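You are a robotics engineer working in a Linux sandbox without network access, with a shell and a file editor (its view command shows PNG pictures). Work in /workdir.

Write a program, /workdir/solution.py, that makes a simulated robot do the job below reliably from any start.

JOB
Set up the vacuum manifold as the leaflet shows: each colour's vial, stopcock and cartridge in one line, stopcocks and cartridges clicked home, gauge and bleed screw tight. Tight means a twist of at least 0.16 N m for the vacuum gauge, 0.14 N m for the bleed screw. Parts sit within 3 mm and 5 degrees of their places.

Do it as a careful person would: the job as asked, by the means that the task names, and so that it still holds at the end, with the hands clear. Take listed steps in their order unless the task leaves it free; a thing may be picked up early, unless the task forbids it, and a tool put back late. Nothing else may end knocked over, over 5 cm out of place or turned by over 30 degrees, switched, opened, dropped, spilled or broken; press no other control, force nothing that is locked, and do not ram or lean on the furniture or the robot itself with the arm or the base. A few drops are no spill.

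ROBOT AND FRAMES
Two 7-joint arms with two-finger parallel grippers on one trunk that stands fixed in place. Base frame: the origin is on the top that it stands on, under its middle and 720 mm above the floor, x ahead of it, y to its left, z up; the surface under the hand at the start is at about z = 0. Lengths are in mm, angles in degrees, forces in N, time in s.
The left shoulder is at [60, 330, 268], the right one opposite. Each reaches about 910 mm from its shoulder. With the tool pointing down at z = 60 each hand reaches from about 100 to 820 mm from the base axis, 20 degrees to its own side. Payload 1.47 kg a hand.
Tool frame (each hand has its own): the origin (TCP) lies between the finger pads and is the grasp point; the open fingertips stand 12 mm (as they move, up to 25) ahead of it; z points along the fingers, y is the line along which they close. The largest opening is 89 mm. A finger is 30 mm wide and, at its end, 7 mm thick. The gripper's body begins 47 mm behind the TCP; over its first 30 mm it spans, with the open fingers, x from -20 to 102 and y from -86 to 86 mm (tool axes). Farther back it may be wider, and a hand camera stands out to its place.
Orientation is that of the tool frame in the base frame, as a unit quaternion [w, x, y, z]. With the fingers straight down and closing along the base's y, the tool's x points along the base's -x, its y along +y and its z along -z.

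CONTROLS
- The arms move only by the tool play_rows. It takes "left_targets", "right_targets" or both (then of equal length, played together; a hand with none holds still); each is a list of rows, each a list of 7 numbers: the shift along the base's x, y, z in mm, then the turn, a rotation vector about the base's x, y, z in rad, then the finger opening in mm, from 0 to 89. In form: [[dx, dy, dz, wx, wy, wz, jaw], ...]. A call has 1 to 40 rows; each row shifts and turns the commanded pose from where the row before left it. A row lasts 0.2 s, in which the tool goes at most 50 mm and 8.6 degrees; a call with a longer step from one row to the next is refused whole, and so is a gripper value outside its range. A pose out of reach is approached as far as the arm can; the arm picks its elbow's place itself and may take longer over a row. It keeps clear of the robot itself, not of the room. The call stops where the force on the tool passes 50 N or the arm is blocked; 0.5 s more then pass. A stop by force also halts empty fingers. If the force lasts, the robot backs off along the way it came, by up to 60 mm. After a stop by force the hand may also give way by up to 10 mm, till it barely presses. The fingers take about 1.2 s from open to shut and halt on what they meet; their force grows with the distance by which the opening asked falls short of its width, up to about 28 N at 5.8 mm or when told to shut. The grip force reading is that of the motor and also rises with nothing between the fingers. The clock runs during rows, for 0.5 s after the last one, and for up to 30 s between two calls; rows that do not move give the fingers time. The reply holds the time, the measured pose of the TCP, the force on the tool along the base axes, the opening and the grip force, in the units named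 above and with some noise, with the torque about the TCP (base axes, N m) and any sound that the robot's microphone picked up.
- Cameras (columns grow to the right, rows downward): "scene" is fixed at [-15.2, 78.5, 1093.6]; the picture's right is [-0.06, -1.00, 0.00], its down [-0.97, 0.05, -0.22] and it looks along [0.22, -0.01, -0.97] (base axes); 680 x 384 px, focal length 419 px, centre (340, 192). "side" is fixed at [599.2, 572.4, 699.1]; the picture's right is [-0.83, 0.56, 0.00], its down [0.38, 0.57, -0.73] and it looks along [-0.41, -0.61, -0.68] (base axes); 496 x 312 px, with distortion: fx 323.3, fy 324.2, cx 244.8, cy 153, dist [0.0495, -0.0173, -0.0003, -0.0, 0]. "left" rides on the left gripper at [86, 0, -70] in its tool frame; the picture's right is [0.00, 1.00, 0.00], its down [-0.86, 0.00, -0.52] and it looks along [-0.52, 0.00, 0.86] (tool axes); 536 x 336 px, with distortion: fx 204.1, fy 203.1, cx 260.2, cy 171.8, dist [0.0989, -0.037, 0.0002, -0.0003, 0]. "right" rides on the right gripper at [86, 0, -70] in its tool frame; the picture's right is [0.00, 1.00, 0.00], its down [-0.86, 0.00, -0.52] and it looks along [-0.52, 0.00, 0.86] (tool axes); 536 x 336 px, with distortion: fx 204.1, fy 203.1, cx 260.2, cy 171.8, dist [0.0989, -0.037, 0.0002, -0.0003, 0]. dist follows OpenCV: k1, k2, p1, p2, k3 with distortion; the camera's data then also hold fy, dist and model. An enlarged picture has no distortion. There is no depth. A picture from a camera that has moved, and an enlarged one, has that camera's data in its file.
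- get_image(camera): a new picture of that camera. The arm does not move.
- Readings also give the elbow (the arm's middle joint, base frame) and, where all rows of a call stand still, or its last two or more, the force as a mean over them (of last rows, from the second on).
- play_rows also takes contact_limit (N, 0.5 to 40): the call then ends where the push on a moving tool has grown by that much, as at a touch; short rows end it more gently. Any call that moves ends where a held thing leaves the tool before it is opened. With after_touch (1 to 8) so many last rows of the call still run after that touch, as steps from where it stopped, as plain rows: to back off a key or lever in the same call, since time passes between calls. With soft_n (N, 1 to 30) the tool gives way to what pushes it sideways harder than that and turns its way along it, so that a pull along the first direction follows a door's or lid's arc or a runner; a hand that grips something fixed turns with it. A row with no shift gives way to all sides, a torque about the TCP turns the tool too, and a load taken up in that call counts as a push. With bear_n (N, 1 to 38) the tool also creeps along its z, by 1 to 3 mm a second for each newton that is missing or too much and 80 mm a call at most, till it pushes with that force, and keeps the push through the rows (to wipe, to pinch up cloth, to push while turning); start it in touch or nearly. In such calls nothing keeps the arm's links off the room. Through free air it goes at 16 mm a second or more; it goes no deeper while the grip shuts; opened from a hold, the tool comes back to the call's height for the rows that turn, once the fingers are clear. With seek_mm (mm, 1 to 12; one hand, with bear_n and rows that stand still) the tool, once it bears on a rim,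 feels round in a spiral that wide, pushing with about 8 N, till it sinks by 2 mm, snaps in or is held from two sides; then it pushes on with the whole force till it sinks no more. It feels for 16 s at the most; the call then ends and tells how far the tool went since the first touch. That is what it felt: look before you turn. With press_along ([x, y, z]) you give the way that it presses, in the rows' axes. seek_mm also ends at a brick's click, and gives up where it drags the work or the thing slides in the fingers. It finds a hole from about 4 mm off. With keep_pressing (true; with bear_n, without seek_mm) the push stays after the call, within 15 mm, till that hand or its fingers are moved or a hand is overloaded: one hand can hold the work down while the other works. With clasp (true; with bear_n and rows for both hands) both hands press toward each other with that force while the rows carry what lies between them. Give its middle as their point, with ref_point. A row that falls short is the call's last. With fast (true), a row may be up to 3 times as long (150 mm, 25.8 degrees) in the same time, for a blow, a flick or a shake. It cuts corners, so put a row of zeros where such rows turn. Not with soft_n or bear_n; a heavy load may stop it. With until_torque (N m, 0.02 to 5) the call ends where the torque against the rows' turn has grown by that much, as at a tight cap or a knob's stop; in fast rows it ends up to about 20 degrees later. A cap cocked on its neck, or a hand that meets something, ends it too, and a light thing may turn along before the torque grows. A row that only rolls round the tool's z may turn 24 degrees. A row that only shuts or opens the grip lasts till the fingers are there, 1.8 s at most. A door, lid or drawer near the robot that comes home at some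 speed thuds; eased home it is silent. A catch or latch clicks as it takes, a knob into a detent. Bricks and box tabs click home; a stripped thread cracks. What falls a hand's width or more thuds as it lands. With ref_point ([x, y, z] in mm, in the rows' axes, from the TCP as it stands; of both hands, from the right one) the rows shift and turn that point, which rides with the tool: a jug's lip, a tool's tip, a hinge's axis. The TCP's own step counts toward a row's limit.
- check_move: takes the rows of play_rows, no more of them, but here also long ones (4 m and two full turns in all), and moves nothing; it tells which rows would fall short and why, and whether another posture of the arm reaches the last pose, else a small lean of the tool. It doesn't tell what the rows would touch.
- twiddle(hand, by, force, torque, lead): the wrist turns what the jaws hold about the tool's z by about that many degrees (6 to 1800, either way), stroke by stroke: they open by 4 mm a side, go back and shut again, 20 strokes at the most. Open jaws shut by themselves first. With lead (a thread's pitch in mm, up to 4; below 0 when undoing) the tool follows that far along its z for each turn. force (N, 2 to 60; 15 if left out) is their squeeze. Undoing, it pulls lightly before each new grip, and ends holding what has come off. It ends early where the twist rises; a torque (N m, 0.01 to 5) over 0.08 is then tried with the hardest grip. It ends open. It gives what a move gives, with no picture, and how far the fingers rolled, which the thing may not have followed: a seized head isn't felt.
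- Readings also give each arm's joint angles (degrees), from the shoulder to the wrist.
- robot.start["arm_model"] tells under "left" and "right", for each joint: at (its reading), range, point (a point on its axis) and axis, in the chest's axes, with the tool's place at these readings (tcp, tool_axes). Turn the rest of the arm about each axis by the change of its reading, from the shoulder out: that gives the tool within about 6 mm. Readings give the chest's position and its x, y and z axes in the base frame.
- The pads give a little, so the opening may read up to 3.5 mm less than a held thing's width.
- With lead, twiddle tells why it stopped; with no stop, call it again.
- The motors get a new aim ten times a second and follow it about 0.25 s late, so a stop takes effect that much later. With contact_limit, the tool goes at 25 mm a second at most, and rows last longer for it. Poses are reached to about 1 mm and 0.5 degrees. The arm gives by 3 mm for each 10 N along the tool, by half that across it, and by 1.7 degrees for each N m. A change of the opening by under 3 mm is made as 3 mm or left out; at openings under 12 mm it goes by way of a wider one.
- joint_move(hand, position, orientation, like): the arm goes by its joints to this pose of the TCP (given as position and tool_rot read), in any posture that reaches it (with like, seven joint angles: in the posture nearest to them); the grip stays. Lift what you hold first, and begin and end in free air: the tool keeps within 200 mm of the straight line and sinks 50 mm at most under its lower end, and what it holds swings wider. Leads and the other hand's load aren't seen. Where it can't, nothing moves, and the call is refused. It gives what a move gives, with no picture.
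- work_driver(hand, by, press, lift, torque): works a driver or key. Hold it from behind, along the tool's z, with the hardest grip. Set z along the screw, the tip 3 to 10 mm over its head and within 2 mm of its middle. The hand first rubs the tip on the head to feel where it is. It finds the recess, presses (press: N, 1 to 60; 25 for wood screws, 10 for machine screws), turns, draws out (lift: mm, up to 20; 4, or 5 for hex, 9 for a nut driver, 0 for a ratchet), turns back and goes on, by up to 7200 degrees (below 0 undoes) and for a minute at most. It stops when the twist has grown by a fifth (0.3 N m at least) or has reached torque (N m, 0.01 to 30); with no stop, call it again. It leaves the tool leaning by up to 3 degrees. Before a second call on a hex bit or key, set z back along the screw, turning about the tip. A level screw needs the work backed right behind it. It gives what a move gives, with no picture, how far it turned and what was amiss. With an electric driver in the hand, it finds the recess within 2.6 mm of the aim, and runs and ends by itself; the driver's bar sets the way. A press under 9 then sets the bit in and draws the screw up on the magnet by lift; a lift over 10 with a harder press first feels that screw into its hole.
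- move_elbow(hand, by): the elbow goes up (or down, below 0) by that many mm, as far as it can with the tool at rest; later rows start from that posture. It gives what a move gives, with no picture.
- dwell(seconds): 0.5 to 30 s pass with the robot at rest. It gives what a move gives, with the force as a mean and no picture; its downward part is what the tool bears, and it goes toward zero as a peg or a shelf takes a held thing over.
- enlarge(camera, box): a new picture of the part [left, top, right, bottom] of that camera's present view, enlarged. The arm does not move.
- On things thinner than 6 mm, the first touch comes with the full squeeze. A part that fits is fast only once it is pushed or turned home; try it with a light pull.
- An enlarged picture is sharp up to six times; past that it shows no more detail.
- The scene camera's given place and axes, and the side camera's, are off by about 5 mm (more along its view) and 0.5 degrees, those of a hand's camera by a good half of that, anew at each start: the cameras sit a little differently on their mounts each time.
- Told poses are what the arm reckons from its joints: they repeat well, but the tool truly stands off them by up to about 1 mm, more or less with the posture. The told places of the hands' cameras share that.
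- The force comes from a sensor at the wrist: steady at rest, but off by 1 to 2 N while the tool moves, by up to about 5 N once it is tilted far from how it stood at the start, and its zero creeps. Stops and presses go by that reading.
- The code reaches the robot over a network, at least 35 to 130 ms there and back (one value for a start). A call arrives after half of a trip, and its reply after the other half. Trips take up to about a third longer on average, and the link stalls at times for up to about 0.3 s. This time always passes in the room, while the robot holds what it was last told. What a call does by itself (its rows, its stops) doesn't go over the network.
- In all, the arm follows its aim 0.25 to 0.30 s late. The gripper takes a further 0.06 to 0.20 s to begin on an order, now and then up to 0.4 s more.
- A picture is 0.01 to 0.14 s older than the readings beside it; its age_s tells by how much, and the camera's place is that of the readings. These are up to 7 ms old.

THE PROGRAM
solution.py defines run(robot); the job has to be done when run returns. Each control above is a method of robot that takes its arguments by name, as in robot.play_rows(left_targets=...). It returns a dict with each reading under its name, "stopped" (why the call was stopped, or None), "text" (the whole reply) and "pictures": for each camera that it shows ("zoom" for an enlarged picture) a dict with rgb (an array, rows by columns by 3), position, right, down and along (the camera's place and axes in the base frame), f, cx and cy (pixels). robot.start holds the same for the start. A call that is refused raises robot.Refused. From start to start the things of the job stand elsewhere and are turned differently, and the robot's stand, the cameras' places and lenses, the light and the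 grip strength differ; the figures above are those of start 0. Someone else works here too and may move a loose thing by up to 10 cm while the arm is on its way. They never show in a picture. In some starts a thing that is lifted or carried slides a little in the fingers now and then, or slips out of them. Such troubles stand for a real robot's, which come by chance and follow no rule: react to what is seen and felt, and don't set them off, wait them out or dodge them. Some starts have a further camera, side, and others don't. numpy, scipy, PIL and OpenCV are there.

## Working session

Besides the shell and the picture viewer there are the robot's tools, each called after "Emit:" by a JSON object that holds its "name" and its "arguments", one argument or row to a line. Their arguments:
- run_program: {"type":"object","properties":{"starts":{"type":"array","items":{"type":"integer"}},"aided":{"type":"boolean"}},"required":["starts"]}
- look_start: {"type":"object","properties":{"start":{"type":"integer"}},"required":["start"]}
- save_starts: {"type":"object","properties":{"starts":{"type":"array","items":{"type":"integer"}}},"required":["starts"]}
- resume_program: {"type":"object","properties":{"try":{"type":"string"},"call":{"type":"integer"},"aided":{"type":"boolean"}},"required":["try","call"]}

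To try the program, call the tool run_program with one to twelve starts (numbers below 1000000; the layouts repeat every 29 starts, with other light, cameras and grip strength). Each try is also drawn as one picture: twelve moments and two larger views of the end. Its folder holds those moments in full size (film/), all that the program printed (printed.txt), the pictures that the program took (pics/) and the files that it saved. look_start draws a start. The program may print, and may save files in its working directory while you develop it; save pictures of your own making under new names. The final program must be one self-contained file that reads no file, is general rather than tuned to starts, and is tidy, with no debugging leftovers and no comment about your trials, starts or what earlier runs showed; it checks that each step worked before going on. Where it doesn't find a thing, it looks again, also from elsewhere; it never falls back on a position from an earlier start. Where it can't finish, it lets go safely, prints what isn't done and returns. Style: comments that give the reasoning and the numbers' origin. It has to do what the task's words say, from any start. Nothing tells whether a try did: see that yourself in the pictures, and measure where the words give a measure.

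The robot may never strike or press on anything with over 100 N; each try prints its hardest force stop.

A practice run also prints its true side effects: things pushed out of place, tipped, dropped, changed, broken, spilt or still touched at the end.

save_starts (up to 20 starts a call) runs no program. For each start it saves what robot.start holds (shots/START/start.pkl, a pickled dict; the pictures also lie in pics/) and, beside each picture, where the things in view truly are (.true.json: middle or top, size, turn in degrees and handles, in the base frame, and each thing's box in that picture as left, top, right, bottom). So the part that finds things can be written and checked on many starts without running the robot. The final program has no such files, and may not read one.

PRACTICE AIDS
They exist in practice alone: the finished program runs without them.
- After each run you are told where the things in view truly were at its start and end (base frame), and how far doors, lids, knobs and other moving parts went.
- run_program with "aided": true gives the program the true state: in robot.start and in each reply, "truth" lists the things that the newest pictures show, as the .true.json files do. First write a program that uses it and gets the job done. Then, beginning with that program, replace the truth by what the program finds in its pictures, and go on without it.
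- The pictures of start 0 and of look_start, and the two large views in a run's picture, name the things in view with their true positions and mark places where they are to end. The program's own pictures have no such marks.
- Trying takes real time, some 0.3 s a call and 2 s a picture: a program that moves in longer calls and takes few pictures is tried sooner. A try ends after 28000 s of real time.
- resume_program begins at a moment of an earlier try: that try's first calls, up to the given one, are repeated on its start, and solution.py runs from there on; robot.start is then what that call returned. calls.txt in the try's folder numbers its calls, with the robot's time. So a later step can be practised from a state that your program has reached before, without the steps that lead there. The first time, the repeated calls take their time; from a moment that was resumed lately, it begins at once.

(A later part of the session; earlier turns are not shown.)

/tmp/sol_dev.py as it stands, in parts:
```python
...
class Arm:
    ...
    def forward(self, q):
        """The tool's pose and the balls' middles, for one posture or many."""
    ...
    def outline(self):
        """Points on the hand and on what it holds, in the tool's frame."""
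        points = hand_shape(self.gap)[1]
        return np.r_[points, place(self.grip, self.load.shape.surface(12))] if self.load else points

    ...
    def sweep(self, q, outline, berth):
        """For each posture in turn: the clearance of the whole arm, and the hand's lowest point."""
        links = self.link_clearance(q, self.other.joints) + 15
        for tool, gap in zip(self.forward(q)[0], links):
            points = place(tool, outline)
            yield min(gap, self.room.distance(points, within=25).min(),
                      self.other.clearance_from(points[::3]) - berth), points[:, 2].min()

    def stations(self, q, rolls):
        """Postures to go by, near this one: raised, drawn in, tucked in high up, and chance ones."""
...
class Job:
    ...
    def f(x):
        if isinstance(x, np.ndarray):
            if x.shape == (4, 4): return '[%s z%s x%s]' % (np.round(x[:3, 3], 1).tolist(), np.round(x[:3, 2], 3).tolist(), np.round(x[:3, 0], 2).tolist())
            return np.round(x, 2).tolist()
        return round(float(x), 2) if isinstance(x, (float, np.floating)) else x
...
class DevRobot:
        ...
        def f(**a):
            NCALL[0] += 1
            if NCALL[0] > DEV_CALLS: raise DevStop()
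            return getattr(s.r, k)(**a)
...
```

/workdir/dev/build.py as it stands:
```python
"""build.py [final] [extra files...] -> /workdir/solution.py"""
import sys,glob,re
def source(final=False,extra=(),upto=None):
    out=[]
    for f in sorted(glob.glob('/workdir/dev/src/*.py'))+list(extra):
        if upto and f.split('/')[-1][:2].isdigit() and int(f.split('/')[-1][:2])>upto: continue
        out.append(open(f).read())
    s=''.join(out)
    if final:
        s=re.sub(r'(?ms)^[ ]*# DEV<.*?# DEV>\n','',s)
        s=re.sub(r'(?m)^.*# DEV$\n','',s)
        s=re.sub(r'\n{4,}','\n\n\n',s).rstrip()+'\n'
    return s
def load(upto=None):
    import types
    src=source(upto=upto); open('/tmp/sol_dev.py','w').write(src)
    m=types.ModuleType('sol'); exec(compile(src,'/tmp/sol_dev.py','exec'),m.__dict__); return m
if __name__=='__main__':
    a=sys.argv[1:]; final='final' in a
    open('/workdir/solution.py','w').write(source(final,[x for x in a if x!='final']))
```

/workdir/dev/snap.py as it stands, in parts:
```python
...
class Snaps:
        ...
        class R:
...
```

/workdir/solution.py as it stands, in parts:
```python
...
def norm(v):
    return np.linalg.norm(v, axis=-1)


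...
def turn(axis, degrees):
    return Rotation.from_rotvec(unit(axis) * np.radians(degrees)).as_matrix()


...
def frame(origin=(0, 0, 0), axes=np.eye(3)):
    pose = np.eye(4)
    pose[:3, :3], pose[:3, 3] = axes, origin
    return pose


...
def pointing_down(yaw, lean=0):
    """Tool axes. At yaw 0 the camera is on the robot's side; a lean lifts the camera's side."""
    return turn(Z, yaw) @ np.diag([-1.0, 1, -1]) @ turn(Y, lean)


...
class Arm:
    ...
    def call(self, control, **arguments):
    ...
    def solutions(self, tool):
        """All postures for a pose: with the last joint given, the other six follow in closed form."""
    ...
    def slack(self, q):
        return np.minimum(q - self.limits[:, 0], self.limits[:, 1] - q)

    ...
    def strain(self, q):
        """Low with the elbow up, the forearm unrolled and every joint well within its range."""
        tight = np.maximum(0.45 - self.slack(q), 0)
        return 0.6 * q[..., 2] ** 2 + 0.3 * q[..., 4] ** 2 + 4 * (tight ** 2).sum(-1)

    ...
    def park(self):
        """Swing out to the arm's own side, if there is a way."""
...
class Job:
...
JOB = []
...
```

View /workdir/view/a.png

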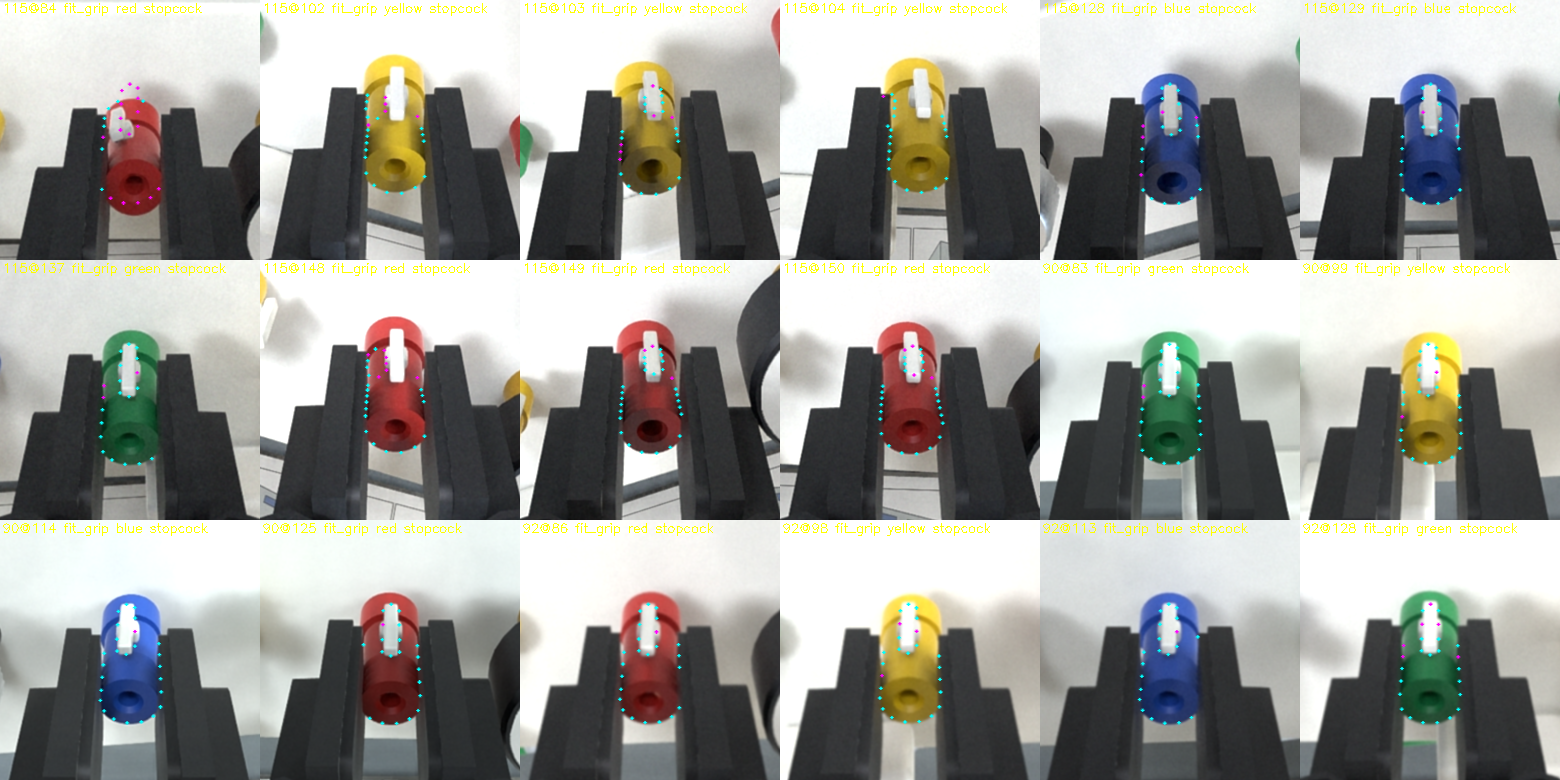

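```bash
cd /workdir; for s in 99 110 111 114 87; do echo "=== $s"; grep -n "^PICK\|^SETBACK\|^ASIDE\|^SLID\|^DROP\|NOWAY\|short\|blocked" runs/021_start$s/log.txt | grep -v "PICK.*vial.*set in" | sed 's/ grip .*//' | cut -c1-190 | tail -22; done; cat dev/noway3.py
```

```text
=== 99
785:SETBACK the right arm has no clear way
793:PICK blue stopcock right lay aside cost 16.75 tool [[71.5, -424.5, 28.1] z[0.685, 0.45, -0.574] x[-0.48, -0.31, -0.82]] w 17.07 24.07
796:   . right check_move ["right hand would fall short: row 2 (row 2: the arm would meet the robot's body; short by 5.0 mm and 0.0 degrees; no clear posture reaches the last pose from here;
797:SETBACK the right arm can't reach all the way
806:PICK blue stopcock right lay aside cost 18.09 tool [[94.2, -415.6, 30.0] z[-0.109, 0.324, -0.94] x[0.3, -0.89, -0.34]] w 28.83 42.83
811:   . right check_move ["right hand would fall short: row 2 (row 2: the arm would meet the robot's body; short by 4.0 mm and 0.0 degrees; no clear posture reaches the last pose from here;
812:SETBACK the right arm can't reach all the way
822:PICK blue stopcock right lay aside cost 18.32 tool [[71.4, -424.1, 28.1] z[0.69, 0.442, -0.574] x[0.48, 0.31, 0.82]] w 17.07 24.07
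824:@131 NOWAY the right arm has no clear way
825:SETBACK the right arm has no clear way
833:PICK blue stopcock right lay aside cost 18.2 tool [[71.7, -424.7, 28.1] z[0.681, 0.455, -0.574] x[-0.48, -0.32, -0.82]] w 17.07 24.07
836:   . right check_move ["right hand would fall short: row 2 (row 2: the arm would meet the robot's body; short by 4.0 mm and 0.0 degrees; no clear posture reaches the last pose from here;
837:SETBACK the right arm can't reach all the way
846:PICK blue stopcock right lay aside cost 19.59 tool [[93.8, -415.8, 30.0] z[-0.106, 0.325, -0.94] x[0.29, -0.89, -0.34]] w 28.83 42.83
851:   . right check_move ["right hand would fall short: row 2 (row 2: the arm would meet the robot's body; short by 5.0 mm and 0.0 degrees; no clear posture reaches the last pose from here;
852:SETBACK the right arm can't reach all the way
862:PICK blue stopcock right lay aside cost 19.8 tool [[71.5, -424.3, 28.1] z[0.687, 0.446, -0.574] x[0.48, 0.31, 0.82]] w 17.07 24.07
864:@138 NOWAY the right arm has no clear way
865:SETBACK the right arm has no clear way
873:PICK blue stopcock right lay aside cost 19.81 tool [[71.5, -424.4, 28.1] z[0.687, 0.446, -0.574] x[-0.48, -0.31, -0.82]] w 17.07 24.07
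876:   . right check_move ["right hand would fall short: row 2 (row 2: the arm would meet the robot's body; short by 5.0 mm and 0.0 degrees; no clear posture reaches the last pose from here;
877:SETBACK the right arm can't reach all the way
=== 110
745:PICK red stopcock left pass cost 2.25 tool [[357.9, 210.3, 26.7] z[0.0, 0.0, -1.0] x[1.0, 0.03, -0.0]] w 18.1 32.1
811:PICK green stopcock right pass cost 2.45 tool [[260.9, 251.4, 26.7] z[0.0, 0.0, -1.0] x[-0.7, -0.71, 0.0]] w 18.1 32.1
891:PICK yellow stopcock right pass cost 4.51 tool [[-3.5, -136.5, 29.3] z[-0.143, 0.151, -0.978] x[-0.67, 0.71, 0.21]] w 18.1 32.1
908:@149 NOWAY the right arm has no clear way
909:SETBACK the right arm has no clear way
915:@152 NOWAY the right arm has no clear way
916:SETBACK the right arm has no clear way
919:ASIDE yellow stopcock right [[241.4, 230.3, 29.7] z[-0.147, -0.147, -0.978] x[-0.69, -0.69, 0.21]]
920:@154 NOWAY the right arm has no clear way
921:SETBACK the right arm has no clear way
924:ASIDE yellow stopcock right [[258.6, 249.7, 29.7] z[0.147, 0.147, -0.978] x[0.69, 0.69, 0.21]]
925:@156 NOWAY the right arm has no clear way
926:SETBACK the right arm has no clear way
929:ASIDE yellow stopcock right [[249.2, 253.0, 29.7] z[0.0, 0.208, -0.978] x[0.0, 0.98, 0.21]]
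930:@158 NOWAY the right arm has no clear way
931:SETBACK the right arm has no clear way
934:ASIDE yellow stopcock right [[289.7, 231.4, 29.7] z[0.147, -0.147, -0.978] x[0.69, -0.69, 0.21]]
935:@160 NOWAY the right arm has no clear way
936:SETBACK the right arm has no clear way
939:ASIDE yellow stopcock right [[293.0, 240.8, 29.7] z[0.208, -0.0, -0.978] x[0.98, -0.0, 0.21]]
940:@162 NOWAY the right arm has no clear way
941:SETBACK the right arm has no clear way
=== 111
780:SETBACK the other hand can't get at the yellow stopcock
793:SETBACK the other hand can't get at the yellow stopcock
796:ASIDE yellow stopcock left [[189.4, 159.1, 29.7] z[0.0, 0.342, -0.94] x[0.0, 0.94, 0.34]]
810:PICK yellow stopcock right pass cost 2.45 tool [[189.9, 163.7, 26.7] z[0.0, -0.0, -1.0] x[-0.03, -1.0, -0.0]] w 18.1 32.1
881:PICK blue cartridge right pass cost 1.72 tool [[323.1, -349.0, 29.3] z[-0.083, 0.191, -0.978] x[0.39, -0.9, -0.21]] w 16.1 30.1
936:PICK yellow cartridge right pass cost 1.53 tool [[544.9, -137.4, 26.7] z[0.0, 0.0, -1.0] x[0.32, -0.95, 0.0]] w 16.1 30.1
992:PICK red cartridge left pass cost 2.0 tool [[429.8, 164.4, 29.3] z[-0.127, -0.165, -0.978] x[0.6, 0.77, -0.21]] w 16.1 30.1
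1031:SETBACK the manifold has moved
1061:PICK green cartridge left pass cost 1.67 tool [[237.7, 41.8, 28.1] z[0.084, 0.062, -0.995] x[-0.8, -0.59, -0.1]] w 16.1 30.1
1076:@179 NOWAY the left arm has no clear way
1077:SETBACK the left arm has no clear way
1083:@182 NOWAY the left arm has no clear way
1084:SETBACK the left arm has no clear way
1087:ASIDE green cartridge left [[159.9, 15.6, 28.1] z[0.0, 0.105, -0.995] x[-0.0, -0.99, -0.1]]
1104:PICK green cartridge right pass cost 1.53 tool [[159.2, 22.4, 26.7] z[-0.0, 0.0, -1.0] x[-0.01, 1.0, -0.0]] w 16.1 30.1
1146:SETBACK the manifold has moved
1160:SETBACK the manifold has moved
1163:ASIDE green cartridge left [[160.0, 28.0, 64.1] z[0.0, 0.819, -0.574] x[-0.0, -0.57, -0.82]]
1183:SETBACK the fingers have no room at the green cartridge
1191:SETBACK the fingers have no room at the green cartridge
1199:SETBACK the fingers have no room at the green cartridge
1207:SETBACK the fingers have no room at the green cartridge
=== 114
382:PICK bleed screw right pass cost 2.96 tool [[239.0, -55.2, 40.6] z[-0.0, -0.0, -1.0] x[-0.96, 0.29, 0.0]] w 15.4 29.4
400:@61 NOWAY the left arm has no clear way
401:SETBACK the left arm has no clear way
412:   . 497.1 #281 l joint {'dq': 26.8} [261.6, -38.5, 261.4] F [3.1, 2.2, 1.4] gap 37.7 ['the left forearm leant on something, up to 84 N', 'hardest press of base, trunk or arm so far: 61 
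413:SETBACK the left arm was stopped on its way: stopped (left hand): the arm was blocked (forearm on something outside); the commanded pose is now the measured one
416:ASIDE bleed screw right [[159.4, 149.9, 40.3] z[0.0, 0.0, -1.0] x[-1.0, 0.0, 0.0]]
441:PICK bleed screw right pass cost 3.16 tool [[160.9, 149.3, 40.6] z[0.0, 0.0, -1.0] x[0.45, -0.89, 0.0]] w 15.4 29.4
462:@70 NOWAY the left arm has no clear way
463:SETBACK the left arm has no clear way
474:   . 594.6 #329 l joint {'dq': 25.4} [266.9, -37.4, 272.7] F [3.4, 2.3, 1.7] gap 37.7 ['the left forearm leant on something, up to 106 N', 'hardest press of base, trunk or arm so far: 92
475:SETBACK the left arm was stopped on its way: stopped (left hand): the arm was blocked (forearm on something outside); the commanded pose is now the measured one
478:ASIDE bleed screw right [[159.7, 150.1, 39.7] z[0.0, 0.0, -1.0] x[-1.0, 0.0, 0.0]]
502:PICK bleed screw right pass cost 3.16 tool [[161.0, 148.6, 40.7] z[-0.0, -0.0, -1.0] x[0.9, -0.44, -0.0]] w 15.37 29.37
523:   . right check_move ["right hand would fall short: row 4, 5, 6, 7, 8 (row 4: the arm would meet the robot's body; short by 4.0 mm and 1.0 degrees; no clear posture reaches the last pos
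524:@79 NOWAY joint_move was refused: it found no way there; nothing moved
525:SETBACK joint_move was refused: it found no way there; nothing moved
532:@82 NOWAY the left arm has no clear way
533:SETBACK the left arm has no clear way
536:ASIDE bleed screw right [[160.7, 150.2, 39.3] z[0.0, 0.0, -1.0] x[-1.0, 0.0, 0.0]]
554:PICK bleed screw right pass cost 3.16 tool [[161.5, 149.5, 40.6] z[0.0, 0.0, -1.0] x[0.46, -0.89, -0.0]] w 15.37 29.37
575:@89 NOWAY the left arm has no clear way
576:SETBACK the left arm has no clear way
=== 87
253:PICK manifold lid right set in cost 0.59 tool [[100.1, 59.6, 46.0] z[0.006, -0.104, -0.995] x[-0.06, 0.99, -0.1]] w 10.0 24.0
303:PICK vacuum gauge right set in cost 0.05 tool [[347.2, -358.8, 47.5] z[0.0, 0.0, -1.0] x[0.21, -0.98, 0.0]] w 39.78 53.78
363:PICK bleed screw right set in cost 2.61 tool [[40.1, -173.7, 43.5] z[-0.0, 0.0, -1.0] x[-0.98, -0.21, -0.0]] w 23.56 37.56
import sys,time
sys.path.insert(0,'/workdir/dev')
from snap import *
np.set_printoptions(precision=1,suppress=True,linewidth=200)
def parts(arm,q):
    self=arm; q=q[None]
    tool, balls = self.forward(q)
    room = self.room.distance(balls, (self.base, self.load), 100) - self.RADII
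    column = self.base.distance(balls[:, 6:]) - self.RADII[6:]
    ends = tool[:, None, :3, 3] + self.ENDS @ tool[:, :3, :3].transpose(0, 2, 1)
    lower, radii = np.concatenate([balls[:, 7:], ends], 1), np.r_[self.RADII[7:], self.END_RADII]
    own = S.norm(lower[:, :, None] - balls[:, None, :3]) - radii[:, None] - self.RADII[:3]
    t2, others = self.other.forward(self.other.joints)
    others, r2 = np.r_[others, S.place(t2, self.ENDS)], np.r_[self.RADII, self.END_RADII]
    oth=(S.norm(balls[:, :, None] - others) - self.RADII[:, None] - r2).min()-15
    pts=S.place(tool[0],arm.outline())
    near=min([(t.distance(pts).min(),t.name) for t in arm.room.things if t.pose is not None])
    return 'tcp %s z %s q %s | room %.0f col %.0f own %.0f floor %.0f othercol %.0f other %.0f | hand-room %.1f %s hand-other %.0f low %.0f'%(tool[0,:3,3],np.round(tool[0,:3,2],2),np.degrees(q[0]).round(),room.min(),column.min(),own.min(),(balls[...,2]-self.RADII).min()-20,(self.other.base.distance(lower)-radii).min()-70,oth,near[0],near[1],arm.other.clearance_from(pts[::3]),pts[:,2].min())
if __name__=='__main__':
  for spec in sys.argv[1:]:
    d,ks=spec.split(':'); R=Snaps(d)
    for k in ks.split(','):
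        f,a,kw=R.load(int(k)); arm=f.__self__
        print('==',d,k,arm.name,'load',arm.load and arm.load.name,'other at',arm.other.pose[:3,3],'other load',arm.other.load and arm.other.load.name)
        print(' start',parts(arm,arm.joints)); print(' goal ',parts(arm,a[0]))
        t=time.time(); r=arm.route(a[0],10); print(' route',None if r is None else len(r),'%.1fs'%(time.time()-t))
```

```bash
cd /workdir; sed -n '395,414p;468,475p' runs/021_start114/log.txt | sed 's/; the commanded pose is now the measured one//' | cut -c1-420; python dev/noway3.py 021_start114:61,70 021_start110:149 021_start111:179 021_start99:131; cat runs/021_start114/printed.txt | tail -5; ls runs/021_start114 runs/021_start114/film
```

```text
PASS bleed screw right [[329.4, -225.7, 240.4] z[-0.0, 1.0, -0.002] x[-0.93, 0.0, 0.37]] cost 1.25 grip [[0.0, 0.0, 44.4] z[0.0, 0.0, -1.0] x[-0.87, 0.5, 0.0]]
   . 465.6 #268 l play_  [229.7, 709.4, 399.8] F [0.6, 0.4, -0.1] gap 37.7 
   . 467.4 #269 r joint {'dq': 0.9} [255.7, -28.3, 236.8] F [-0.2, 0.1, -0.8] gap 14.4 
   . 470.7 #270 r joint {'dq': 0.3} [253.4, -162.0, 172.0] F [0.6, -1.1, -0.4] gap 14.4 
   . 473.9 #271 r joint {'dq': 4.6} [329.6, -226.2, 240.4] F [-0.1, -1.0, -1.0] gap 14.4 
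@61 NOWAY the left arm has no clear way
SETBACK the left arm has no clear way
   . 479.2 #272 r play_  [329.4, -225.9, 240.3] F [0.0, -1.1, -0.9] gap 14.4 
@62 seating took 0.0
@63 meeting took 0.5
PASS bleed screw right [[259.4, -225.7, 170.4] z[-0.0, 1.0, -0.002] x[-0.93, 0.0, 0.37]] cost 1.25 grip [[0.0, 0.0, 44.4] z[0.0, 0.0, -1.0] x[-0.87, -0.5, 0.0]]
   . 480.5 #273 l play_  [229.7, 709.3, 399.8] F [0.7, 0.6, 0.0] gap 37.7 
   . 481.6 #274 r joint {'dq': 12.1} [259.0, -225.6, 170.6] F [0.1, -1.4, -0.7] gap 14.4 
   . 486.7 #275 l joint {'dq': 1.7} [120.1, 781.6, 447.4] F [0.5, 0.0, 0.0] gap 37.7 
   . 489.0 #276 l joint {'dq': 0.8} [600.7, 439.6, 307.5] F [1.3, -0.8, -0.8] gap 37.7 
   . 491.3 #277 l joint {'dq': 0.2} [506.0, 107.5, 268.6] F [2.4, 0.6, 0.4] gap 37.7 
   . 494.9 #280 l play_  [244.0, -30.0, 310.8] F [3.1, 2.0, 1.5] gap 37.7 
   . 497.1 #281 l joint {'dq': 26.8} [261.6, -38.5, 261.4] F [3.1, 2.2, 1.4] gap 37.7 ['the left forearm leant on something, up to 84 N', 'hardest press of base, trunk or arm so far: 61 N', 'stops so far: 1', 'stopped (left hand): the arm was blocked (forearm on something outside)']
SETBACK the left arm was stopped on its way: stopped (left hand): the arm was blocked (forearm on something outside)
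   . 497.9 #282 r play_  [259.5, -225.1, 170.6] F [0.4, -1.2, -0.8] gap 14.4 ['hardest press of base, trunk or arm so far: 61 N', 'stops so far: 1']
   . 578.7 #321 l play_  [230.4, 710.0, 399.8] F [1.0, 0.6, 0.6] gap 37.7 ['hardest press of base, trunk or arm so far: 61 N', 'stops so far: 1']
   . 579.8 #322 r joint {'dq': 9.2} [259.4, -225.5, 170.2] F [0.4, -1.1, -0.7] gap 14.9 ['hardest press of base, trunk or arm so far: 61 N', 'stops so far: 1']
   . 584.0 #323 l joint {'dq': 1.9} [119.8, 782.2, 447.9] F [0.8, 0.3, 0.7] gap 37.7 ['hardest press of base, trunk or arm so far: 61 N', 'stops so far: 1']
   . 586.2 #324 l joint {'dq': 1.7} [598.1, 440.3, 288.6] F [1.8, -0.7, -0.5] gap 37.7 ['hardest press of base, trunk or arm so far: 61 N', 'stops so far: 1']
   . 588.5 #325 l joint {'dq': 8.2} [502.9, 108.4, 247.8] F [2.4, 0.6, 0.2] gap 37.7 ['hardest press of base, trunk or arm so far: 61 N', 'stops so far: 1']
   . 592.1 #328 l play_  [243.8, -29.8, 310.5] F [3.6, 2.0, 1.8] gap 37.7 ['hardest press of base, trunk or arm so far: 61 N', 'stops so far: 1']
   . 594.6 #329 l joint {'dq': 25.4} [266.9, -37.4, 272.7] F [3.4, 2.3, 1.7] gap 37.7 ['the left forearm leant on something, up to 106 N', 'hardest press of base, trunk or arm so far: 92 N', 'stops so far: 2', 'stopped (left hand): the arm was blocked (forearm on something outside)']
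SETBACK the left arm was stopped on its way: stopped (left hand): the arm was blocked (forearm on something outside)
== 021_start114 61 left load None other at [ 329.6 -226.2  240.4] other load bleed screw
 start tcp [229.4 709.7 399.6] z [-0. -0. -1.] q [ 54. -11.  10. 100.   2.  91.  64.] | room 28 col 292 own 242 floor 176 othercol 787 other 483 | hand-room 306.3 base hand-other 915 low 375
 goal  tcp [330.1 -60.3 240.3] z [-0. -1. -0.] q [ 50.  83. -72. 154.  57. -20. 158.] | room 2 col 136 own 129 floor 111 othercol 223 other 331 | hand-room 58.6 manifold lid hand-other 101 low 174
 route None 5.3s
== 021_start114 70 left load None other at [ 329.9 -225.2  240.5] other load bleed screw
 start tcp [229.8 710.4 399.9] z [ 0.  0. -1.] q [ 54. -11.  11. 100.   2.  90.  64.] | room 28 col 292 own 242 floor 176 othercol 787 other 481 | hand-room 306.9 base hand-other 914 low 375
 goal  tcp [330.1 -60.3 240.5] z [-0. -1. -0.] q [ 52.  86. -75. 157.  43. -18. -68.] | room 20 col 126 own 121 floor 125 othercol 267 other 331 | hand-room 48.6 manifold lid hand-other 101 low 155
 route None 6.4s
== 021_start110 149 right load yellow stopcock other at [229.8 709.8 400.3] other load None
 start tcp [  -4.8 -136.    86.2] z [-0.1  0.1 -1. ] q [  44.  -25.   37.  164. -136.  -37.   90.] | room 28 col 51 own 53 floor 176 othercol 263 other 306 | hand-room 27.2 mast hand-other 335 low 57
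 goal  tcp [400.1 -26.4 175.9] z [-0.   0.6 -0.8] q [ 32.  -7.  -1. 142.  59.  39.  76.] | room 28 col 163 own 170 floor 176 othercol 350 other 423 | hand-room 74.0 manifold lid hand-other 398 low 144
 route None 0.9s
== 021_start111 179 left load green cartridge other at [ 229.6 -710.6  399.8] other load None
 start tcp [236.   41.3  84.4] z [ 0.1  0.1 -1. ] q [-63. -10.   1. 154.  11.  36.  74.] | room 28 col 121 own 129 floor 176 othercol 165 other 259 | hand-room 15.8 tank hand-other 242 low 56
 goal  tcp [ 330.1 -183.   180.9] z [ 0.  -0.7 -0.7] q [-67.   9.   7. 125. -84.  22. -76.] | room 28 col 220 own 206 floor 176 othercol 159 other 232 | hand-room 44.1 bleed screw hand-other 203 low 134
 route None 0.6s
== 021_start99 131 right load None other at [229.5 709.5 399.9] other load None
 start tcp [  30.  -518.9  158.9] z [ 0.2  0.3 -0.9] q [ -79.  -37.  -25.  157.   -7.   78. -154.] | room 28 col 104 own 36 floor 176 othercol 627 other 351 | hand-room 41.6 base hand-other 692 low 130
 goal  tcp [  26.8 -452.9   65.6] z [ 0.7  0.4 -0.6] q [ 142.   28.   82.  156.   -8.   75. -150.] | room 28 col 121 own 55 floor 108 othercol 621 other 434 | hand-room 30.9 base hand-other 683 low 39
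 route None 4.4s
the left arm was stopped on its way: stopped (left hand): the arm was blocked (forearm on something outside); the commanded pose is now the measured one
joint_move was refused: it found no way there; nothing moved
the left arm has no clear way
the left arm has no clear way
Not done: red stopcock, yellow stopcock, green stopcock, blue stopcock, red cartridge, yellow cartridge, green cartridge, blue cartridge, bleed screw
runs/021_start114:
calls.txt
film
film.png
log.txt
pics
printed.txt
snaps.pkl
solution.py

runs/021_start114/film:
00_0s.png
01_32s.png
02_89s.png
03_117s.png
04_150s.png
05_189s.png
06_252s.png
07_320s.png
08_461s.png
09_577s.png
10_712s.png
11_881s.png
```

```bash
cd /workdir; sed -n '275,283p' runs/021_start114/calls.txt | cut -c1-330; grep -ho "'dq': [0-9.]*" runs/021*/log.txt runs/018*/log.txt | awk '{print int($2/3)*3}' | sort -n | uniq -c | tr '\n' ';'; grep -c -i "refused" runs/021*/calls.txt runs/018*/calls.txt; grep -v "^   \.\|^@\|^ *fit_at\|^locate" runs/021_start87/log.txt | tail -12 | cut -c1-200;  grep "^   \." runs/021_start87/log.txt | sed -n '/#26[0-9]/,$p' | head -30 | cut -c1-200
```

```text
275 486.7 s joint_move
276 489.0 s joint_move
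277 491.3 s joint_move
278 491.4 s check_move
279 494.9 s play_rows
280 497.1 s joint_move
281 497.9 s play_rows
282 500.6 s joint_move
283 503.0 s joint_move
   3200 0;    422 3;     85 6;     41 9;     24 12;     14 15;     12 18;      3 21;      2 24;      3 27;      1 39;      2 75;    968 78;      3 81;      1 84;      1 87;      1 138;runs/021_start102/calls.txt:0
runs/021_start104/calls.txt:0
runs/021_start109/calls.txt:0
runs/021_start110/calls.txt:0
runs/021_start111/calls.txt:0
runs/021_start113/calls.txt:0
runs/021_start114/calls.txt:0
runs/021_start115/calls.txt:0
runs/021_start87/calls.txt:0
runs/021_start90/calls.txt:0
runs/021_start92/calls.txt:0
runs/021_start99/calls.txt:0
runs/018_start58/calls.txt:0
runs/018_start59/calls.txt:0
runs/018_start60/calls.txt:0
runs/018_start62/calls.txt:0
runs/018_start64/calls.txt:0
runs/018_start65/calls.txt:0
runs/018_start66/calls.txt:0
runs/018_start67/calls.txt:0
    yield from _iterencode_dict(o, _current_indent_level)
    yield from chunks
    yield from chunks
    yield buf + _floatstr(value)
                ~~~~~~~~~^^^^^^^
RecursionError: maximum recursion depth exceeded

CPU 91.47
   . 464.3 #261 r joint {'dq': 4.2} [32.7, -124.9, 261.7] F [-0.6, -0.2, -0.4] gap 58.8 
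   . 465.6 #262 r joint {'dq': 3.9} [-41.2, -132.2, 177.3] F [-0.8, 1.7, 0.7] gap 58.8 
   . 466.9 #263 r joint {'dq': 1.9} [-65.3, -110.6, 179.4] F [-0.4, 0.1, -0.4] gap 58.8 
   . 488.8 #265 r play_  [-65.3, -110.8, 179.0] F [-0.3, 0.4, -0.3] gap 37.6 
   . 490.9 #266 r joint {'dq': 3.7} [-41.1, -133.6, 176.8] F [-0.6, 1.6, 0.2] gap 37.6 
   . 492.3 #267 r joint {'dq': 4.2} [30.8, -125.4, 263.2] F [-0.5, -0.3, -0.5] gap 37.6 
   . 494.4 #268 r joint {'dq': 1.2} [262.9, 13.5, 406.7] F [-1.7, 5.4, 1.0] gap 37.6 
   . 496.7 #269 r joint {'dq': 0.6} [152.9, -127.2, 162.8] F [-0.7, 1.6, 0.2] gap 37.6 
   . 499.6 #272 r play_  [40.4, -173.6, 108.4] F [-0.5, 0.2, 0.1] gap 37.6 
   . 500.4 #274 r play_  [40.5, -173.3, 108.5] F [-0.8, 0.4, 0.1] gap 37.6 
   . 501.3 #276 r play_  [38.6, -176.1, 99.3] F [-0.5, 0.2, -0.2] gap 37.6 
   . 505.5 #277 r play_ {'contact_limit': 4} [38.6, -175.9, 43.1] F [-0.8, 0.3, -0.3] gap 37.6 
   . 506.9 #278 r play_  [38.4, -175.9, 43.2] F [-0.8, 1.0, 0.6] gap 24.4 
   . 508.3 #279 r play_  [38.3, -175.5, 99.0] F [-0.7, 0.6, -1.1] gap 24.4 
   . 510.1 #280 r joint {'dq': 3.2} [252.7, -69.5, 207.9] F [-1.2, 3.6, -0.7] gap 24.0 
   . 512.7 #283 r play_  [358.8, 18.0, 316.2] F [-1.5, 4.3, 0.3] gap 24.0 
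   . 515.0 #286 r play_  [413.5, 11.1, 428.1] F [-1.6, 5.2, 0.4] gap 24.0 
   . 517.5 #289 r play_  [441.2, -22.2, 542.2] F [-1.8, 5.7, 0.9] gap 24.0 
   . 518.5 #290 r joint {'dq': 75.9} [471.6, -64.4, 584.7] F [-1.3, 6.2, 0.3] gap 24.0 
   . 521.0 #293 r play_  [494.0, -95.5, 603.1] F [-2.1, 5.7, 0.6] gap 24.0 
   . 521.9 #294 r joint {'dq': 78.3} [508.8, -107.1, 603.6] F [-1.6, 5.5, 0.5] gap 24.0 
   . 522.7 #295 r joint {'dq': 78.2} [513.5, -112.8, 609.4] F [-1.5, 5.6, 0.3] gap 24.0 
   . 523.5 #296 r joint {'dq': 79.1} [513.8, -119.6, 620.0] F [-1.8, 6.3, 0.5] gap 24.0 
   . 524.3 #297 r joint {'dq': 78.3} [516.0, -126.5, 626.5] F [-1.7, 6.4, 0.3] gap 24.0 
   . 525.1 #298 r joint {'dq': 79.0} [518.7, -131.2, 625.1] F [-1.8, 6.0, 0.4] gap 24.0 
   . 525.9 #299 r joint {'dq': 78.1} [519.6, -132.7, 626.0] F [-1.8, 5.5, 0.5] gap 24.0 
   . 526.7 #300 r joint {'dq': 79.4} [519.9, -137.1, 630.0] F [-1.6, 5.8, 0.6] gap 24.0 
   . 527.5 #301 r joint {'dq': 77.9} [520.2, -140.4, 632.9] F [-1.8, 6.1, 0.4] gap 24.0 
   . 528.3 #302 r joint {'dq': 79.3} [522.8, -141.7, 629.3] F [-1.7, 5.7, 0.3] gap 24.0 
   . 529.1 #303 r joint {'dq': 78.8} [522.6, -142.7, 629.9] F [-1.8, 5.8, 0.3] gap 24.0 
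```

```bash
cd /workdir; cat > /tmp/r1.py <<'E'
import sys; sys.path.insert(0,'/workdir/dev')
from noway3 import *
for spec in sys.argv[1:]:
    d,k=spec.split(':'); R=Snaps(d); f,a,kw=R.load(int(k)); arm=f.__self__
    start,goal=arm.joints,a[0]; outline=arm.outline()
    print('==',spec)
    for nm,end in (('start',start),('goal',goal)):
        st=arm.stations(end,(start[6],goal[6]))
        for q in st[:9]:
            qs=np.linspace(end,q,10); r=np.array(list(arm.sweep(qs,outline,10)))
            print(nm,np.degrees(q).round(),arm.forward(q)[0][:3,3].round(),'gap',r[:,0].round().astype(int),'low',r[[0,2,4,-1],1].round())
E
python /tmp/r1.py 021_start111:179 021_start110:149
```

```text
== 021_start111:179
start [-64. -18.   2. 150.   9.  49.  76.] [236.  41. 144.] gap [16 15 15 13 12 12 13 15 19 24] low [ 56.  69.  83. 116.]
start [-65. -13.   3. 146.   9.  49.  76.] [249.  20. 144.] gap [16 14 12  9  6  4  5  7 11 17] low [ 56.  69.  82. 116.]
start [-64. -25.   1. 142.   7.  64.  78.] [236.  41. 224.] gap [16 13  9 10 21 25 25 25 25 25] low [ 56.  86. 116. 196.]
start [-64. -20.   2. 137.   8.  63.  78.] [249.  20. 224.] gap [16 12  6  6 17 25 25 25 25 25] low [ 56.  85. 115. 196.]
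start [-64. -27.   1. 123.   6.  84.  80.] [236.  41. 344.] gap [16  6 11 25 24 23 25 25 25 25] low [ 56. 108. 166. 316.]
start [-64. -22.   1. 119.   7.  83.  80.] [249.  20. 344.] gap [16  5  9 24 24 22 25 25 25 25] low [ 56. 108. 164. 316.]
start [-59. -34.   0. 123.   0.  91.  74.] [214.  78. 377.] gap [16  5 18 25 23 25 25 25 25 25] low [ 56. 117. 182. 345.]
start [-59. -34.   0. 123.   0.  91. -76.] [214.  78. 377.] gap [16 11 14 19 25 25 25 25 25 25] low [ 56. 116. 180. 345.]
start [-60. -12.  14. 156.  -0.  44. 100.] [257. 111.  78.] gap [16 12  8  6  3  0  0 -1 -1 -2] low [56. 53. 50. 43.]
goal [-72.   3.  13. 125. -68.  24. -92.] [ 330. -183.  241.] gap [25 25 25 25 25 25 25 25 25 25] low [134. 147. 161. 194.]
goal [-64. -20.   5. 149. -66.  23. -92.] [274. -77. 241.] gap [25 25 25 25 23 17 14 11 12 16] low [134. 153. 169. 194.]
goal [ -60.   -4.    2.  122.  -50.   30. -110.] [ 330. -183.  321.] gap [25 25 25 25 25 25 25 25 25 25] low [134. 165. 196. 274.]
goal [ -50.  -27.   -5.  143.  -53.   35. -108.] [274. -77. 321.] gap [25 25 25 25 25 25 25 25 25 25] low [134. 173. 209. 274.]
goal [ -49.   -7.   -6.  108.  -37.   45. -126.] [ 330. -183.  441.] gap [25 25 25 25 25 25 25 25 25 25] low [134. 192. 251. 394.]
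goal [ -43.  -30.   -7.  127.  -42.   51. -122.] [274. -77. 441.] gap [25 25 25 25 25 25 25 25 25 25] low [134. 202. 268. 394.]
goal [-62. -34.   0. 123.   0.  91.  74.] [197.  69. 377.] gap [25 25 25 25 25 25 25 25 25 25] low [134. 222. 286. 345.]
goal [-62. -34.   0. 123.   0.  91. -76.] [197.  69. 377.] gap [25 25 25 25 25 25 25 25 25 25] low [134. 211. 277. 345.]
goal [-64.   7.  19. 127. -94.  29. -50.] [ 428. -110.  200.] gap [25 25 25 25 25 25 25 25 25 25] low [134. 134. 134. 137.]
== 021_start110:149
start [  45.  -36.   34.  159. -142.  -52.   96.] [  -5. -136.  146.] gap [25 25 24 23 22 22 21 21 21 21] low [ 57.  70.  83. 117.]
start [  21.  -20.   68.  139. -142.  -47.  108.] [-38. -36. 146.] gap [ 25  16   5   0  -7 -10 -13 -16 -16 -18] low [ 57.  70.  83. 117.]
start [  45.  -42.   29.  149. -147.  -67.  102.] [  -5. -136.  226.] gap [25 21 17 13 11 10 11 13 16 21] low [ 57.  86. 117. 197.]
start [  30.  -24.   55.  130. -146.  -60.  114.] [-38. -36. 226.] gap [ 25  12   0  -6 -15 -17 -17 -17 -17 -18] low [ 57.  86. 117. 197.]
start [  40.  -42.   26.  129. -151.  -87.  106.] [  -5. -136.  346.] gap [ 25  12   0  -6 -11 -10  -7   1  12  25] low [ 57. 110. 168. 317.]
start [  30.  -25.   50.  111. -151.  -80.  120.] [-38. -36. 346.] gap [ 25   5 -11 -17 -17 -15 -17 -17 -17 -18] low [ 57. 110. 168. 317.]
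start [108. -34.   0. 123.   0.  91.  90.] [-33. -50. 377.] gap [ 25 -18 -18 -17   2  10  24  25  25   0] low [ 57. 155. 294. 350.]
start [108. -34.   0. 123.   0.  91.  76.] [-33. -50. 377.] gap [ 25 -18 -17 -15  -2  10  24  25  25  -8] low [ 57. 156. 295. 350.]
start [  47.  -28.   50.  167. -147.  -30.  116.] [  22. -168.   56.] gap [25 25 25 25 25 25 25 25 25 25] low [57. 49. 42. 28.]
goal [ 27. -14.   3. 139.  51.  46.  86.] [400. -26. 236.] gap [25 25 25 25 25 25 25 25 25 25] low [144. 158. 171. 204.]
goal [ 27. -23.   1. 147.  50.  48.  86.] [366. -57. 236.] gap [25 25 25 25 25 25 25 25 25 25] low [144. 159. 173. 204.]
goal [ 24. -19.   4. 131.  44.  56.  96.] [400. -26. 316.] gap [25 25 25 25 25 25 25 25 25 25] low [144. 175. 206. 284.]
goal [ 24. -28.   1. 139.  43.  58.  96.] [366. -57. 316.] gap [25 25 25 25 25 25 25 25 25 25] low [144. 177. 209. 284.]
goal [ 25. -20.   1. 114.  37.  71. 108.] [400. -26. 436.] gap [25 25 25 25 25 25 25 25 25 25] low [144. 200. 259. 404.]
goal [ 26. -28.  -2. 121.  36.  73. 108.] [366. -57. 436.] gap [25 25 25 25 25 25 25 25 25 25] low [144. 202. 262. 404.]
goal [ 42. -34.   0. 123.   0.  91.  90.] [ 280. -134.  377.] gap [25 25 25 25 25 25 25 25 25 25] low [144. 202. 246. 350.]
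goal [ 42. -34.   0. 123.   0.  91.  76.] [ 280. -134.  377.] gap [25 25 25 25 25 25 25 25 25 25] low [144. 201. 246. 350.]
goal [ 35. -10.  12. 144.  48.  46. 102.] [273.  25. 161.] gap [25 25 25 25 21 17 13  9 11 16] low [144. 143. 139. 128.]
```

```bash
cd /workdir; cp -r dev/src dev/src_021; python dev/build.py; cp solution.py /tmp/sol_021.py; cat >> solution.py <<'E'

def run(robot):
    job = Job(robot); JOB.append(job)
    job.scout.wall.pose = frame(X * 520)
    rng = np.random.default_rng(int(abs(robot.start['left_position'][0]) * 1000 + robot.start['pictures']['left']['rgb'].sum()) % 100000)
    data = []
    for arm in job.arms: arm.park()
    for arm in job.arms:
        outline = arm.outline()
        n = 0
        while n < 110:
            start = arm.joints
            if n % 2: goal = start + rng.normal(0, 0.6, 7)
            else:
                spot = np.array([rng.uniform(-50, 480), arm.side * rng.uniform(-300, 600), rng.uniform(200, 500)])
                tool = frame(spot, turn(Z, rng.uniform(0, 360)) @ pointing_down(0, rng.uniform(0, 90) * rng.uniform()) @ turn(Z, rng.uniform(0, 360)))
                qs = arm.solutions(tool)
                if not len(qs): continue
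                goal = qs[np.argmin(arm.strain(qs) + rng.uniform(0, 1.5, len(qs)))]
            if arm.slack(goal).min() < 0.05: continue
            qs = np.linspace(start, goal, 15)
            r = np.array(list(arm.sweep(qs, outline, 10)))
            if r[1:, 0].min() < 10 or r[1:, 1].min() < 150 or arm.forward(qs)[1][1:, :, 2].min() < 200: continue
            way = arm.forward(qs)[0]; tips = way[:, :3, 3]
            if norm(tips - np.linspace(tips[0], tips[-1], 15)).max() > 180 or tips[:, 2].min() < tips[[0, -1], 2].min() - 45: continue
            n += 1
            t0 = arm.readings['time']
            try:
                reply = arm.call("joint_move", hand=arm.name, position=tips[-1].tolist(),
                                  orientation=np.roll(Rotation.from_matrix(way[-1, :3, :3]).as_quat(), 1).tolist(),
                                  like=(np.degrees(goal) * arm.signs).tolist())
                text = reply['stopped']; dt = reply['time'] - t0
            except NoWay as e: text = str(e); dt = 0
            data.append(dict(arm=arm.name, start=start, goal=goal, end=arm.joints, other=arm.other.joints, text=text, dt=dt))
            pickle.dump(data, open('jm.pkl', 'wb'))
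        try: arm.park()
        except Exception as e: print(e)
E
```

```text
(no output)
```

Emit:
{"name": "run_program", "arguments": {
  "starts": [0,1,2,3]
}}

```text
start 0: the program ran to its end; ended at 688 s after 229 calls; force stops 0; side effects: none; picture: runs/022_start0/film.png
truly, at the start (base frame, mm): manifold lid middle [131.0, 59.0, 19.0], turned 93.0 degrees; red collection vial middle [347.0, 313.0, 42.0], turned -76.0 degrees; yellow collection vial middle [258.0, 290.0, 42.0], turned -76.0 degrees; green collection vial middle [392.0, 324.0, 42.0], turned -76.0 degrees; blue collection vial middle [303.0, 301.0, 42.0], turned -76.0 degrees; vacuum gauge middle [345.0, -359.0, 19.0], turned -73.0 degrees; bleed screw middle [39.0, -175.0, 15.0], turned -120.0 degrees; red stopcock middle [437.0, 77.0, 6.0], turned -179.0 degrees; yellow stopcock middle [366.0, -88.0, 5.0], turned -163.0 degrees; green stopcock middle [391.0, -331.0, 6.0], turned 29.0 degrees; blue stopcock middle [45.0, -93.0, 6.0], turned 142.0 degrees; red cartridge middle [392.0, 191.0, 9.0], turned 47.0 degrees; yellow cartridge middle [383.0, 8.0, 9.0], turned -164.0 degrees; green cartridge middle [415.0, -79.0, 9.0], turned -135.0 degrees; blue cartridge middle [106.0, -154.0, 9.0], turned 15.0 degrees; leaflet middle [559.0, 60.0, 133.0], turned -90.0 degrees
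truly, at the end (base frame, mm): manifold lid middle [131.0, 59.0, 19.0], turned 93.0 degrees; red collection vial middle [347.0, 313.0, 42.0], turned -76.0 degrees; yellow collection vial middle [258.0, 290.0, 42.0], turned -76.0 degrees; green collection vial middle [392.0, 324.0, 42.0], turned -76.0 degrees; blue collection vial middle [303.0, 301.0, 42.0], turned -76.0 degrees; vacuum gauge middle [345.0, -359.0, 19.0], turned -73.0 degrees; bleed screw middle [39.0, -175.0, 15.0], turned -120.0 degrees; red stopcock middle [437.0, 77.0, 6.0], turned -179.0 degrees; yellow stopcock middle [366.0, -88.0, 5.0], turned -163.0 degrees; green stopcock middle [391.0, -331.0, 6.0], turned 29.0 degrees; blue stopcock middle [45.0, -93.0, 6.0], turned 142.0 degrees; red cartridge middle [392.0, 191.0, 9.0], turned 47.0 degrees; yellow cartridge middle [383.0, 8.0, 9.0], turned -164.0 degrees; green cartridge middle [415.0, -79.0, 9.0], turned -135.0 degrees; blue cartridge middle [106.0, -154.0, 9.0], turned 15.0 degrees; pump head middle [270.0, -700.0, 62.0], turned -90.0 degrees

start 1: the program ran to its end; ended at 612 s after 226 calls; force stops 0; side effects: none; picture: runs/022_start1/film.png
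truly, at the start (base frame, mm): manifold lid middle [273.0, 419.0, 19.0], turned 9.0 degrees; red collection vial middle [306.0, 530.0, 42.0], turned -87.0 degrees; yellow collection vial middle [214.0, 526.0, 42.0], turned -87.0 degrees; green collection vial middle [352.0, 533.0, 42.0], turned -87.0 degrees; blue collection vial middle [260.0, 528.0, 42.0], turned -87.0 degrees; vacuum gauge middle [89.0, 65.0, 19.0], turned 83.0 degrees; bleed screw middle [408.0, 157.0, 15.0], turned -58.0 degrees; red stopcock middle [171.0, 93.0, 5.0], turned -61.0 degrees; yellow stopcock middle [453.0, 54.0, 6.0], turned -36.0 degrees; green stopcock middle [71.0, -82.0, 6.0], turned -83.0 degrees; blue stopcock middle [479.0, 177.0, 6.0], turned 163.0 degrees; red cartridge middle [216.0, 238.0, 9.0], turned 82.0 degrees; yellow cartridge middle [424.0, -142.0, 9.0], turned -70.0 degrees; green cartridge middle [471.0, -56.0, 9.0], turned -109.0 degrees; blue cartridge middle [349.0, -212.0, 9.0], turned -32.0 degrees; vial holder middle [283.0, 529.0, 13.0], turned -87.0 degrees
truly, at the end (base frame, mm): manifold lid middle [273.0, 419.0, 19.0], turned 9.0 degrees; red collection vial middle [306.0, 530.0, 42.0], turned -87.0 degrees; yellow collection vial middle [214.0, 526.0, 42.0], turned -87.0 degrees; green collection vial middle [352.0, 533.0, 42.0], turned -87.0 degrees; blue collection vial middle [260.0, 528.0, 42.0], turned -87.0 degrees; vacuum gauge middle [89.0, 65.0, 19.0], turned 83.0 degrees; bleed screw middle [408.0, 157.0, 15.0], turned -58.0 degrees; red stopcock middle [171.0, 93.0, 5.0], turned -61.0 degrees; yellow stopcock middle [453.0, 54.0, 6.0], turned -36.0 degrees; green stopcock middle [71.0, -82.0, 6.0], turned -83.0 degrees; blue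 stopcock middle [479.0, 177.0, 6.0], turned 163.0 degrees; red cartridge middle [216.0, 238.0, 9.0], turned 82.0 degrees; yellow cartridge middle [424.0, -142.0, 9.0], turned -70.0 degrees; green cartridge middle [471.0, -56.0, 9.0], turned -109.0 degrees; blue cartridge middle [349.0, -212.0, 9.0], turned -32.0 degrees; pump head middle [320.0, -550.0, 62.0], turned -90.0 degrees

start 2: the program ran to its end; ended at 708 s after 228 calls; force stops 0; side effects: none; picture: runs/022_start2/film.png
truly, at the start (base frame, mm): manifold lid middle [272.0, 415.0, 19.0], turned 11.0 degrees; red collection vial middle [273.0, 575.0, 42.0], turned -69.0 degrees; yellow collection vial middle [187.0, 541.0, 42.0], turned -69.0 degrees; green collection vial middle [316.0, 592.0, 42.0], turned -69.0 degrees; blue collection vial middle [230.0, 558.0, 42.0], turned -69.0 degrees; vacuum gauge middle [448.0, 34.0, 19.0], turned -115.0 degrees; bleed screw middle [458.0, 180.0, 15.0], turned 87.0 degrees; red stopcock middle [338.0, -223.0, 6.0], turned 80.0 degrees; yellow stopcock middle [138.0, 6.0, 6.0], turned -75.0 degrees; green stopcock middle [574.0, -30.0, 6.0], turned 165.0 degrees; blue stopcock middle [387.0, 290.0, 5.0], turned 31.0 degrees; red cartridge middle [142.0, 123.0, 9.0], turned 43.0 degrees; yellow cartridge middle [473.0, -174.0, 9.0], turned 168.0 degrees; green cartridge middle [212.0, 192.0, 9.0], turned 13.0 degrees; blue cartridge middle [171.0, 59.0, 9.0], turned -3.0 degrees; fittings holder middle [320.0, -45.0, 8.0], turned -90.0 degrees
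truly, at the end (base frame, mm): manifold lid middle [272.0, 415.0, 19.0], turned 11.0 degrees; red collection vial middle [273.0, 575.0, 42.0], turned -69.0 degrees; yellow collection vial middle [187.0, 541.0, 42.0], turned -69.0 degrees; green collection vial middle [316.0, 592.0, 42.0], turned -69.0 degrees; blue collection vial middle [230.0, 558.0, 42.0], turned -69.0 degrees; vacuum gauge middle [448.0, 34.0, 19.0], turned -115.0 degrees; bleed screw middle [458.0, 180.0, 15.0], turned 87.0 degrees; red stopcock middle [338.0, -223.0, 6.0], turned 80.0 degrees; yellow stopcock middle [138.0, 6.0, 6.0], turned -75.0 degrees; green stopcock middle [574.0, -30.0, 6.0], turned 165.0 degrees; blue stopcock middle [387.0, 290.0, 5.0], turned 31.0 degrees; red cartridge middle [142.0, 123.0, 9.0], turned 43.0 degrees; yellow cartridge middle [473.0, -174.0, 9.0], turned 168.0 degrees; green cartridge middle [212.0, 192.0, 9.0], turned 13.0 degrees; blue cartridge middle [171.0, 59.0, 9.0], turned -3.0 degrees; pump head middle [320.0, -550.0, 62.0], turned -90.0 degrees

start 3: the program ran to its end; ended at 612 s after 227 calls; force stops 0; side effects: none; picture: runs/022_start3/film.png
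truly, at the start (base frame, mm): manifold lid middle [345.0, 169.0, 19.0], turned -8.0 degrees; red collection vial middle [409.0, 291.0, 42.0], turned -112.0 degrees; yellow collection vial middle [324.0, 326.0, 42.0], turned -112.0 degrees; green collection vial middle [452.0, 274.0, 42.0], turned -112.0 degrees; blue collection vial middle [367.0, 309.0, 42.0], turned -112.0 degrees; vacuum gauge middle [108.0, 12.0, 19.0], turned -20.0 degrees; bleed screw middle [415.0, -125.0, 15.0], turned 176.0 degrees; red stopcock middle [496.0, -249.0, 5.0], turned -177.0 degrees; yellow stopcock middle [402.0, -177.0, 5.0], turned -6.0 degrees; green stopcock middle [142.0, -197.0, 6.0], turned -15.0 degrees; blue stopcock middle [394.0, -48.0, 6.0], turned -21.0 degrees; red cartridge middle [125.0, -93.0, 9.0], turned 76.0 degrees; yellow cartridge middle [236.0, -108.0, 9.0], turned 81.0 degrees; green cartridge middle [272.0, -403.0, 14.0], turned 30.0 degrees; blue cartridge middle [442.0, 17.0, 9.0], turned 111.0 degrees; manifold tank middle [330.0, -40.0, 46.0], turned -90.0 degrees
truly, at the end (base frame, mm): manifold lid middle [345.0, 169.0, 19.0], turned -8.0 degrees; red collection vial middle [409.0, 291.0, 42.0], turned -112.0 degrees; yellow collection vial middle [324.0, 326.0, 42.0], turned -112.0 degrees; green collection vial middle [452.0, 274.0, 42.0], turned -112.0 degrees; blue collection vial middle [367.0, 309.0, 42.0], turned -112.0 degrees; vacuum gauge middle [108.0, 12.0, 19.0], turned -20.0 degrees; bleed screw middle [415.0, -125.0, 15.0], turned 176.0 degrees; red stopcock middle [496.0, -249.0, 5.0], turned -177.0 degrees; yellow stopcock middle [402.0, -177.0, 5.0], turned -6.0 degrees; green stopcock middle [142.0, -197.0, 6.0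], turned -15.0 degrees; blue stopcock middle [394.0, -48.0, 6.0], turned -21.0 degrees; red cartridge middle [125.0, -93.0, 9.0], turned 76.0 degrees; yellow cartridge middle [236.0, -108.0, 9.0], turned 81.0 degrees; green cartridge middle [272.0, -403.0, 14.0], turned 30.0 degrees; blue cartridge middle [442.0, 17.0, 9.0], turned 111.0 degrees; pump head middle [320.0, -800.0, 62.0], turned -90.0 degrees
```

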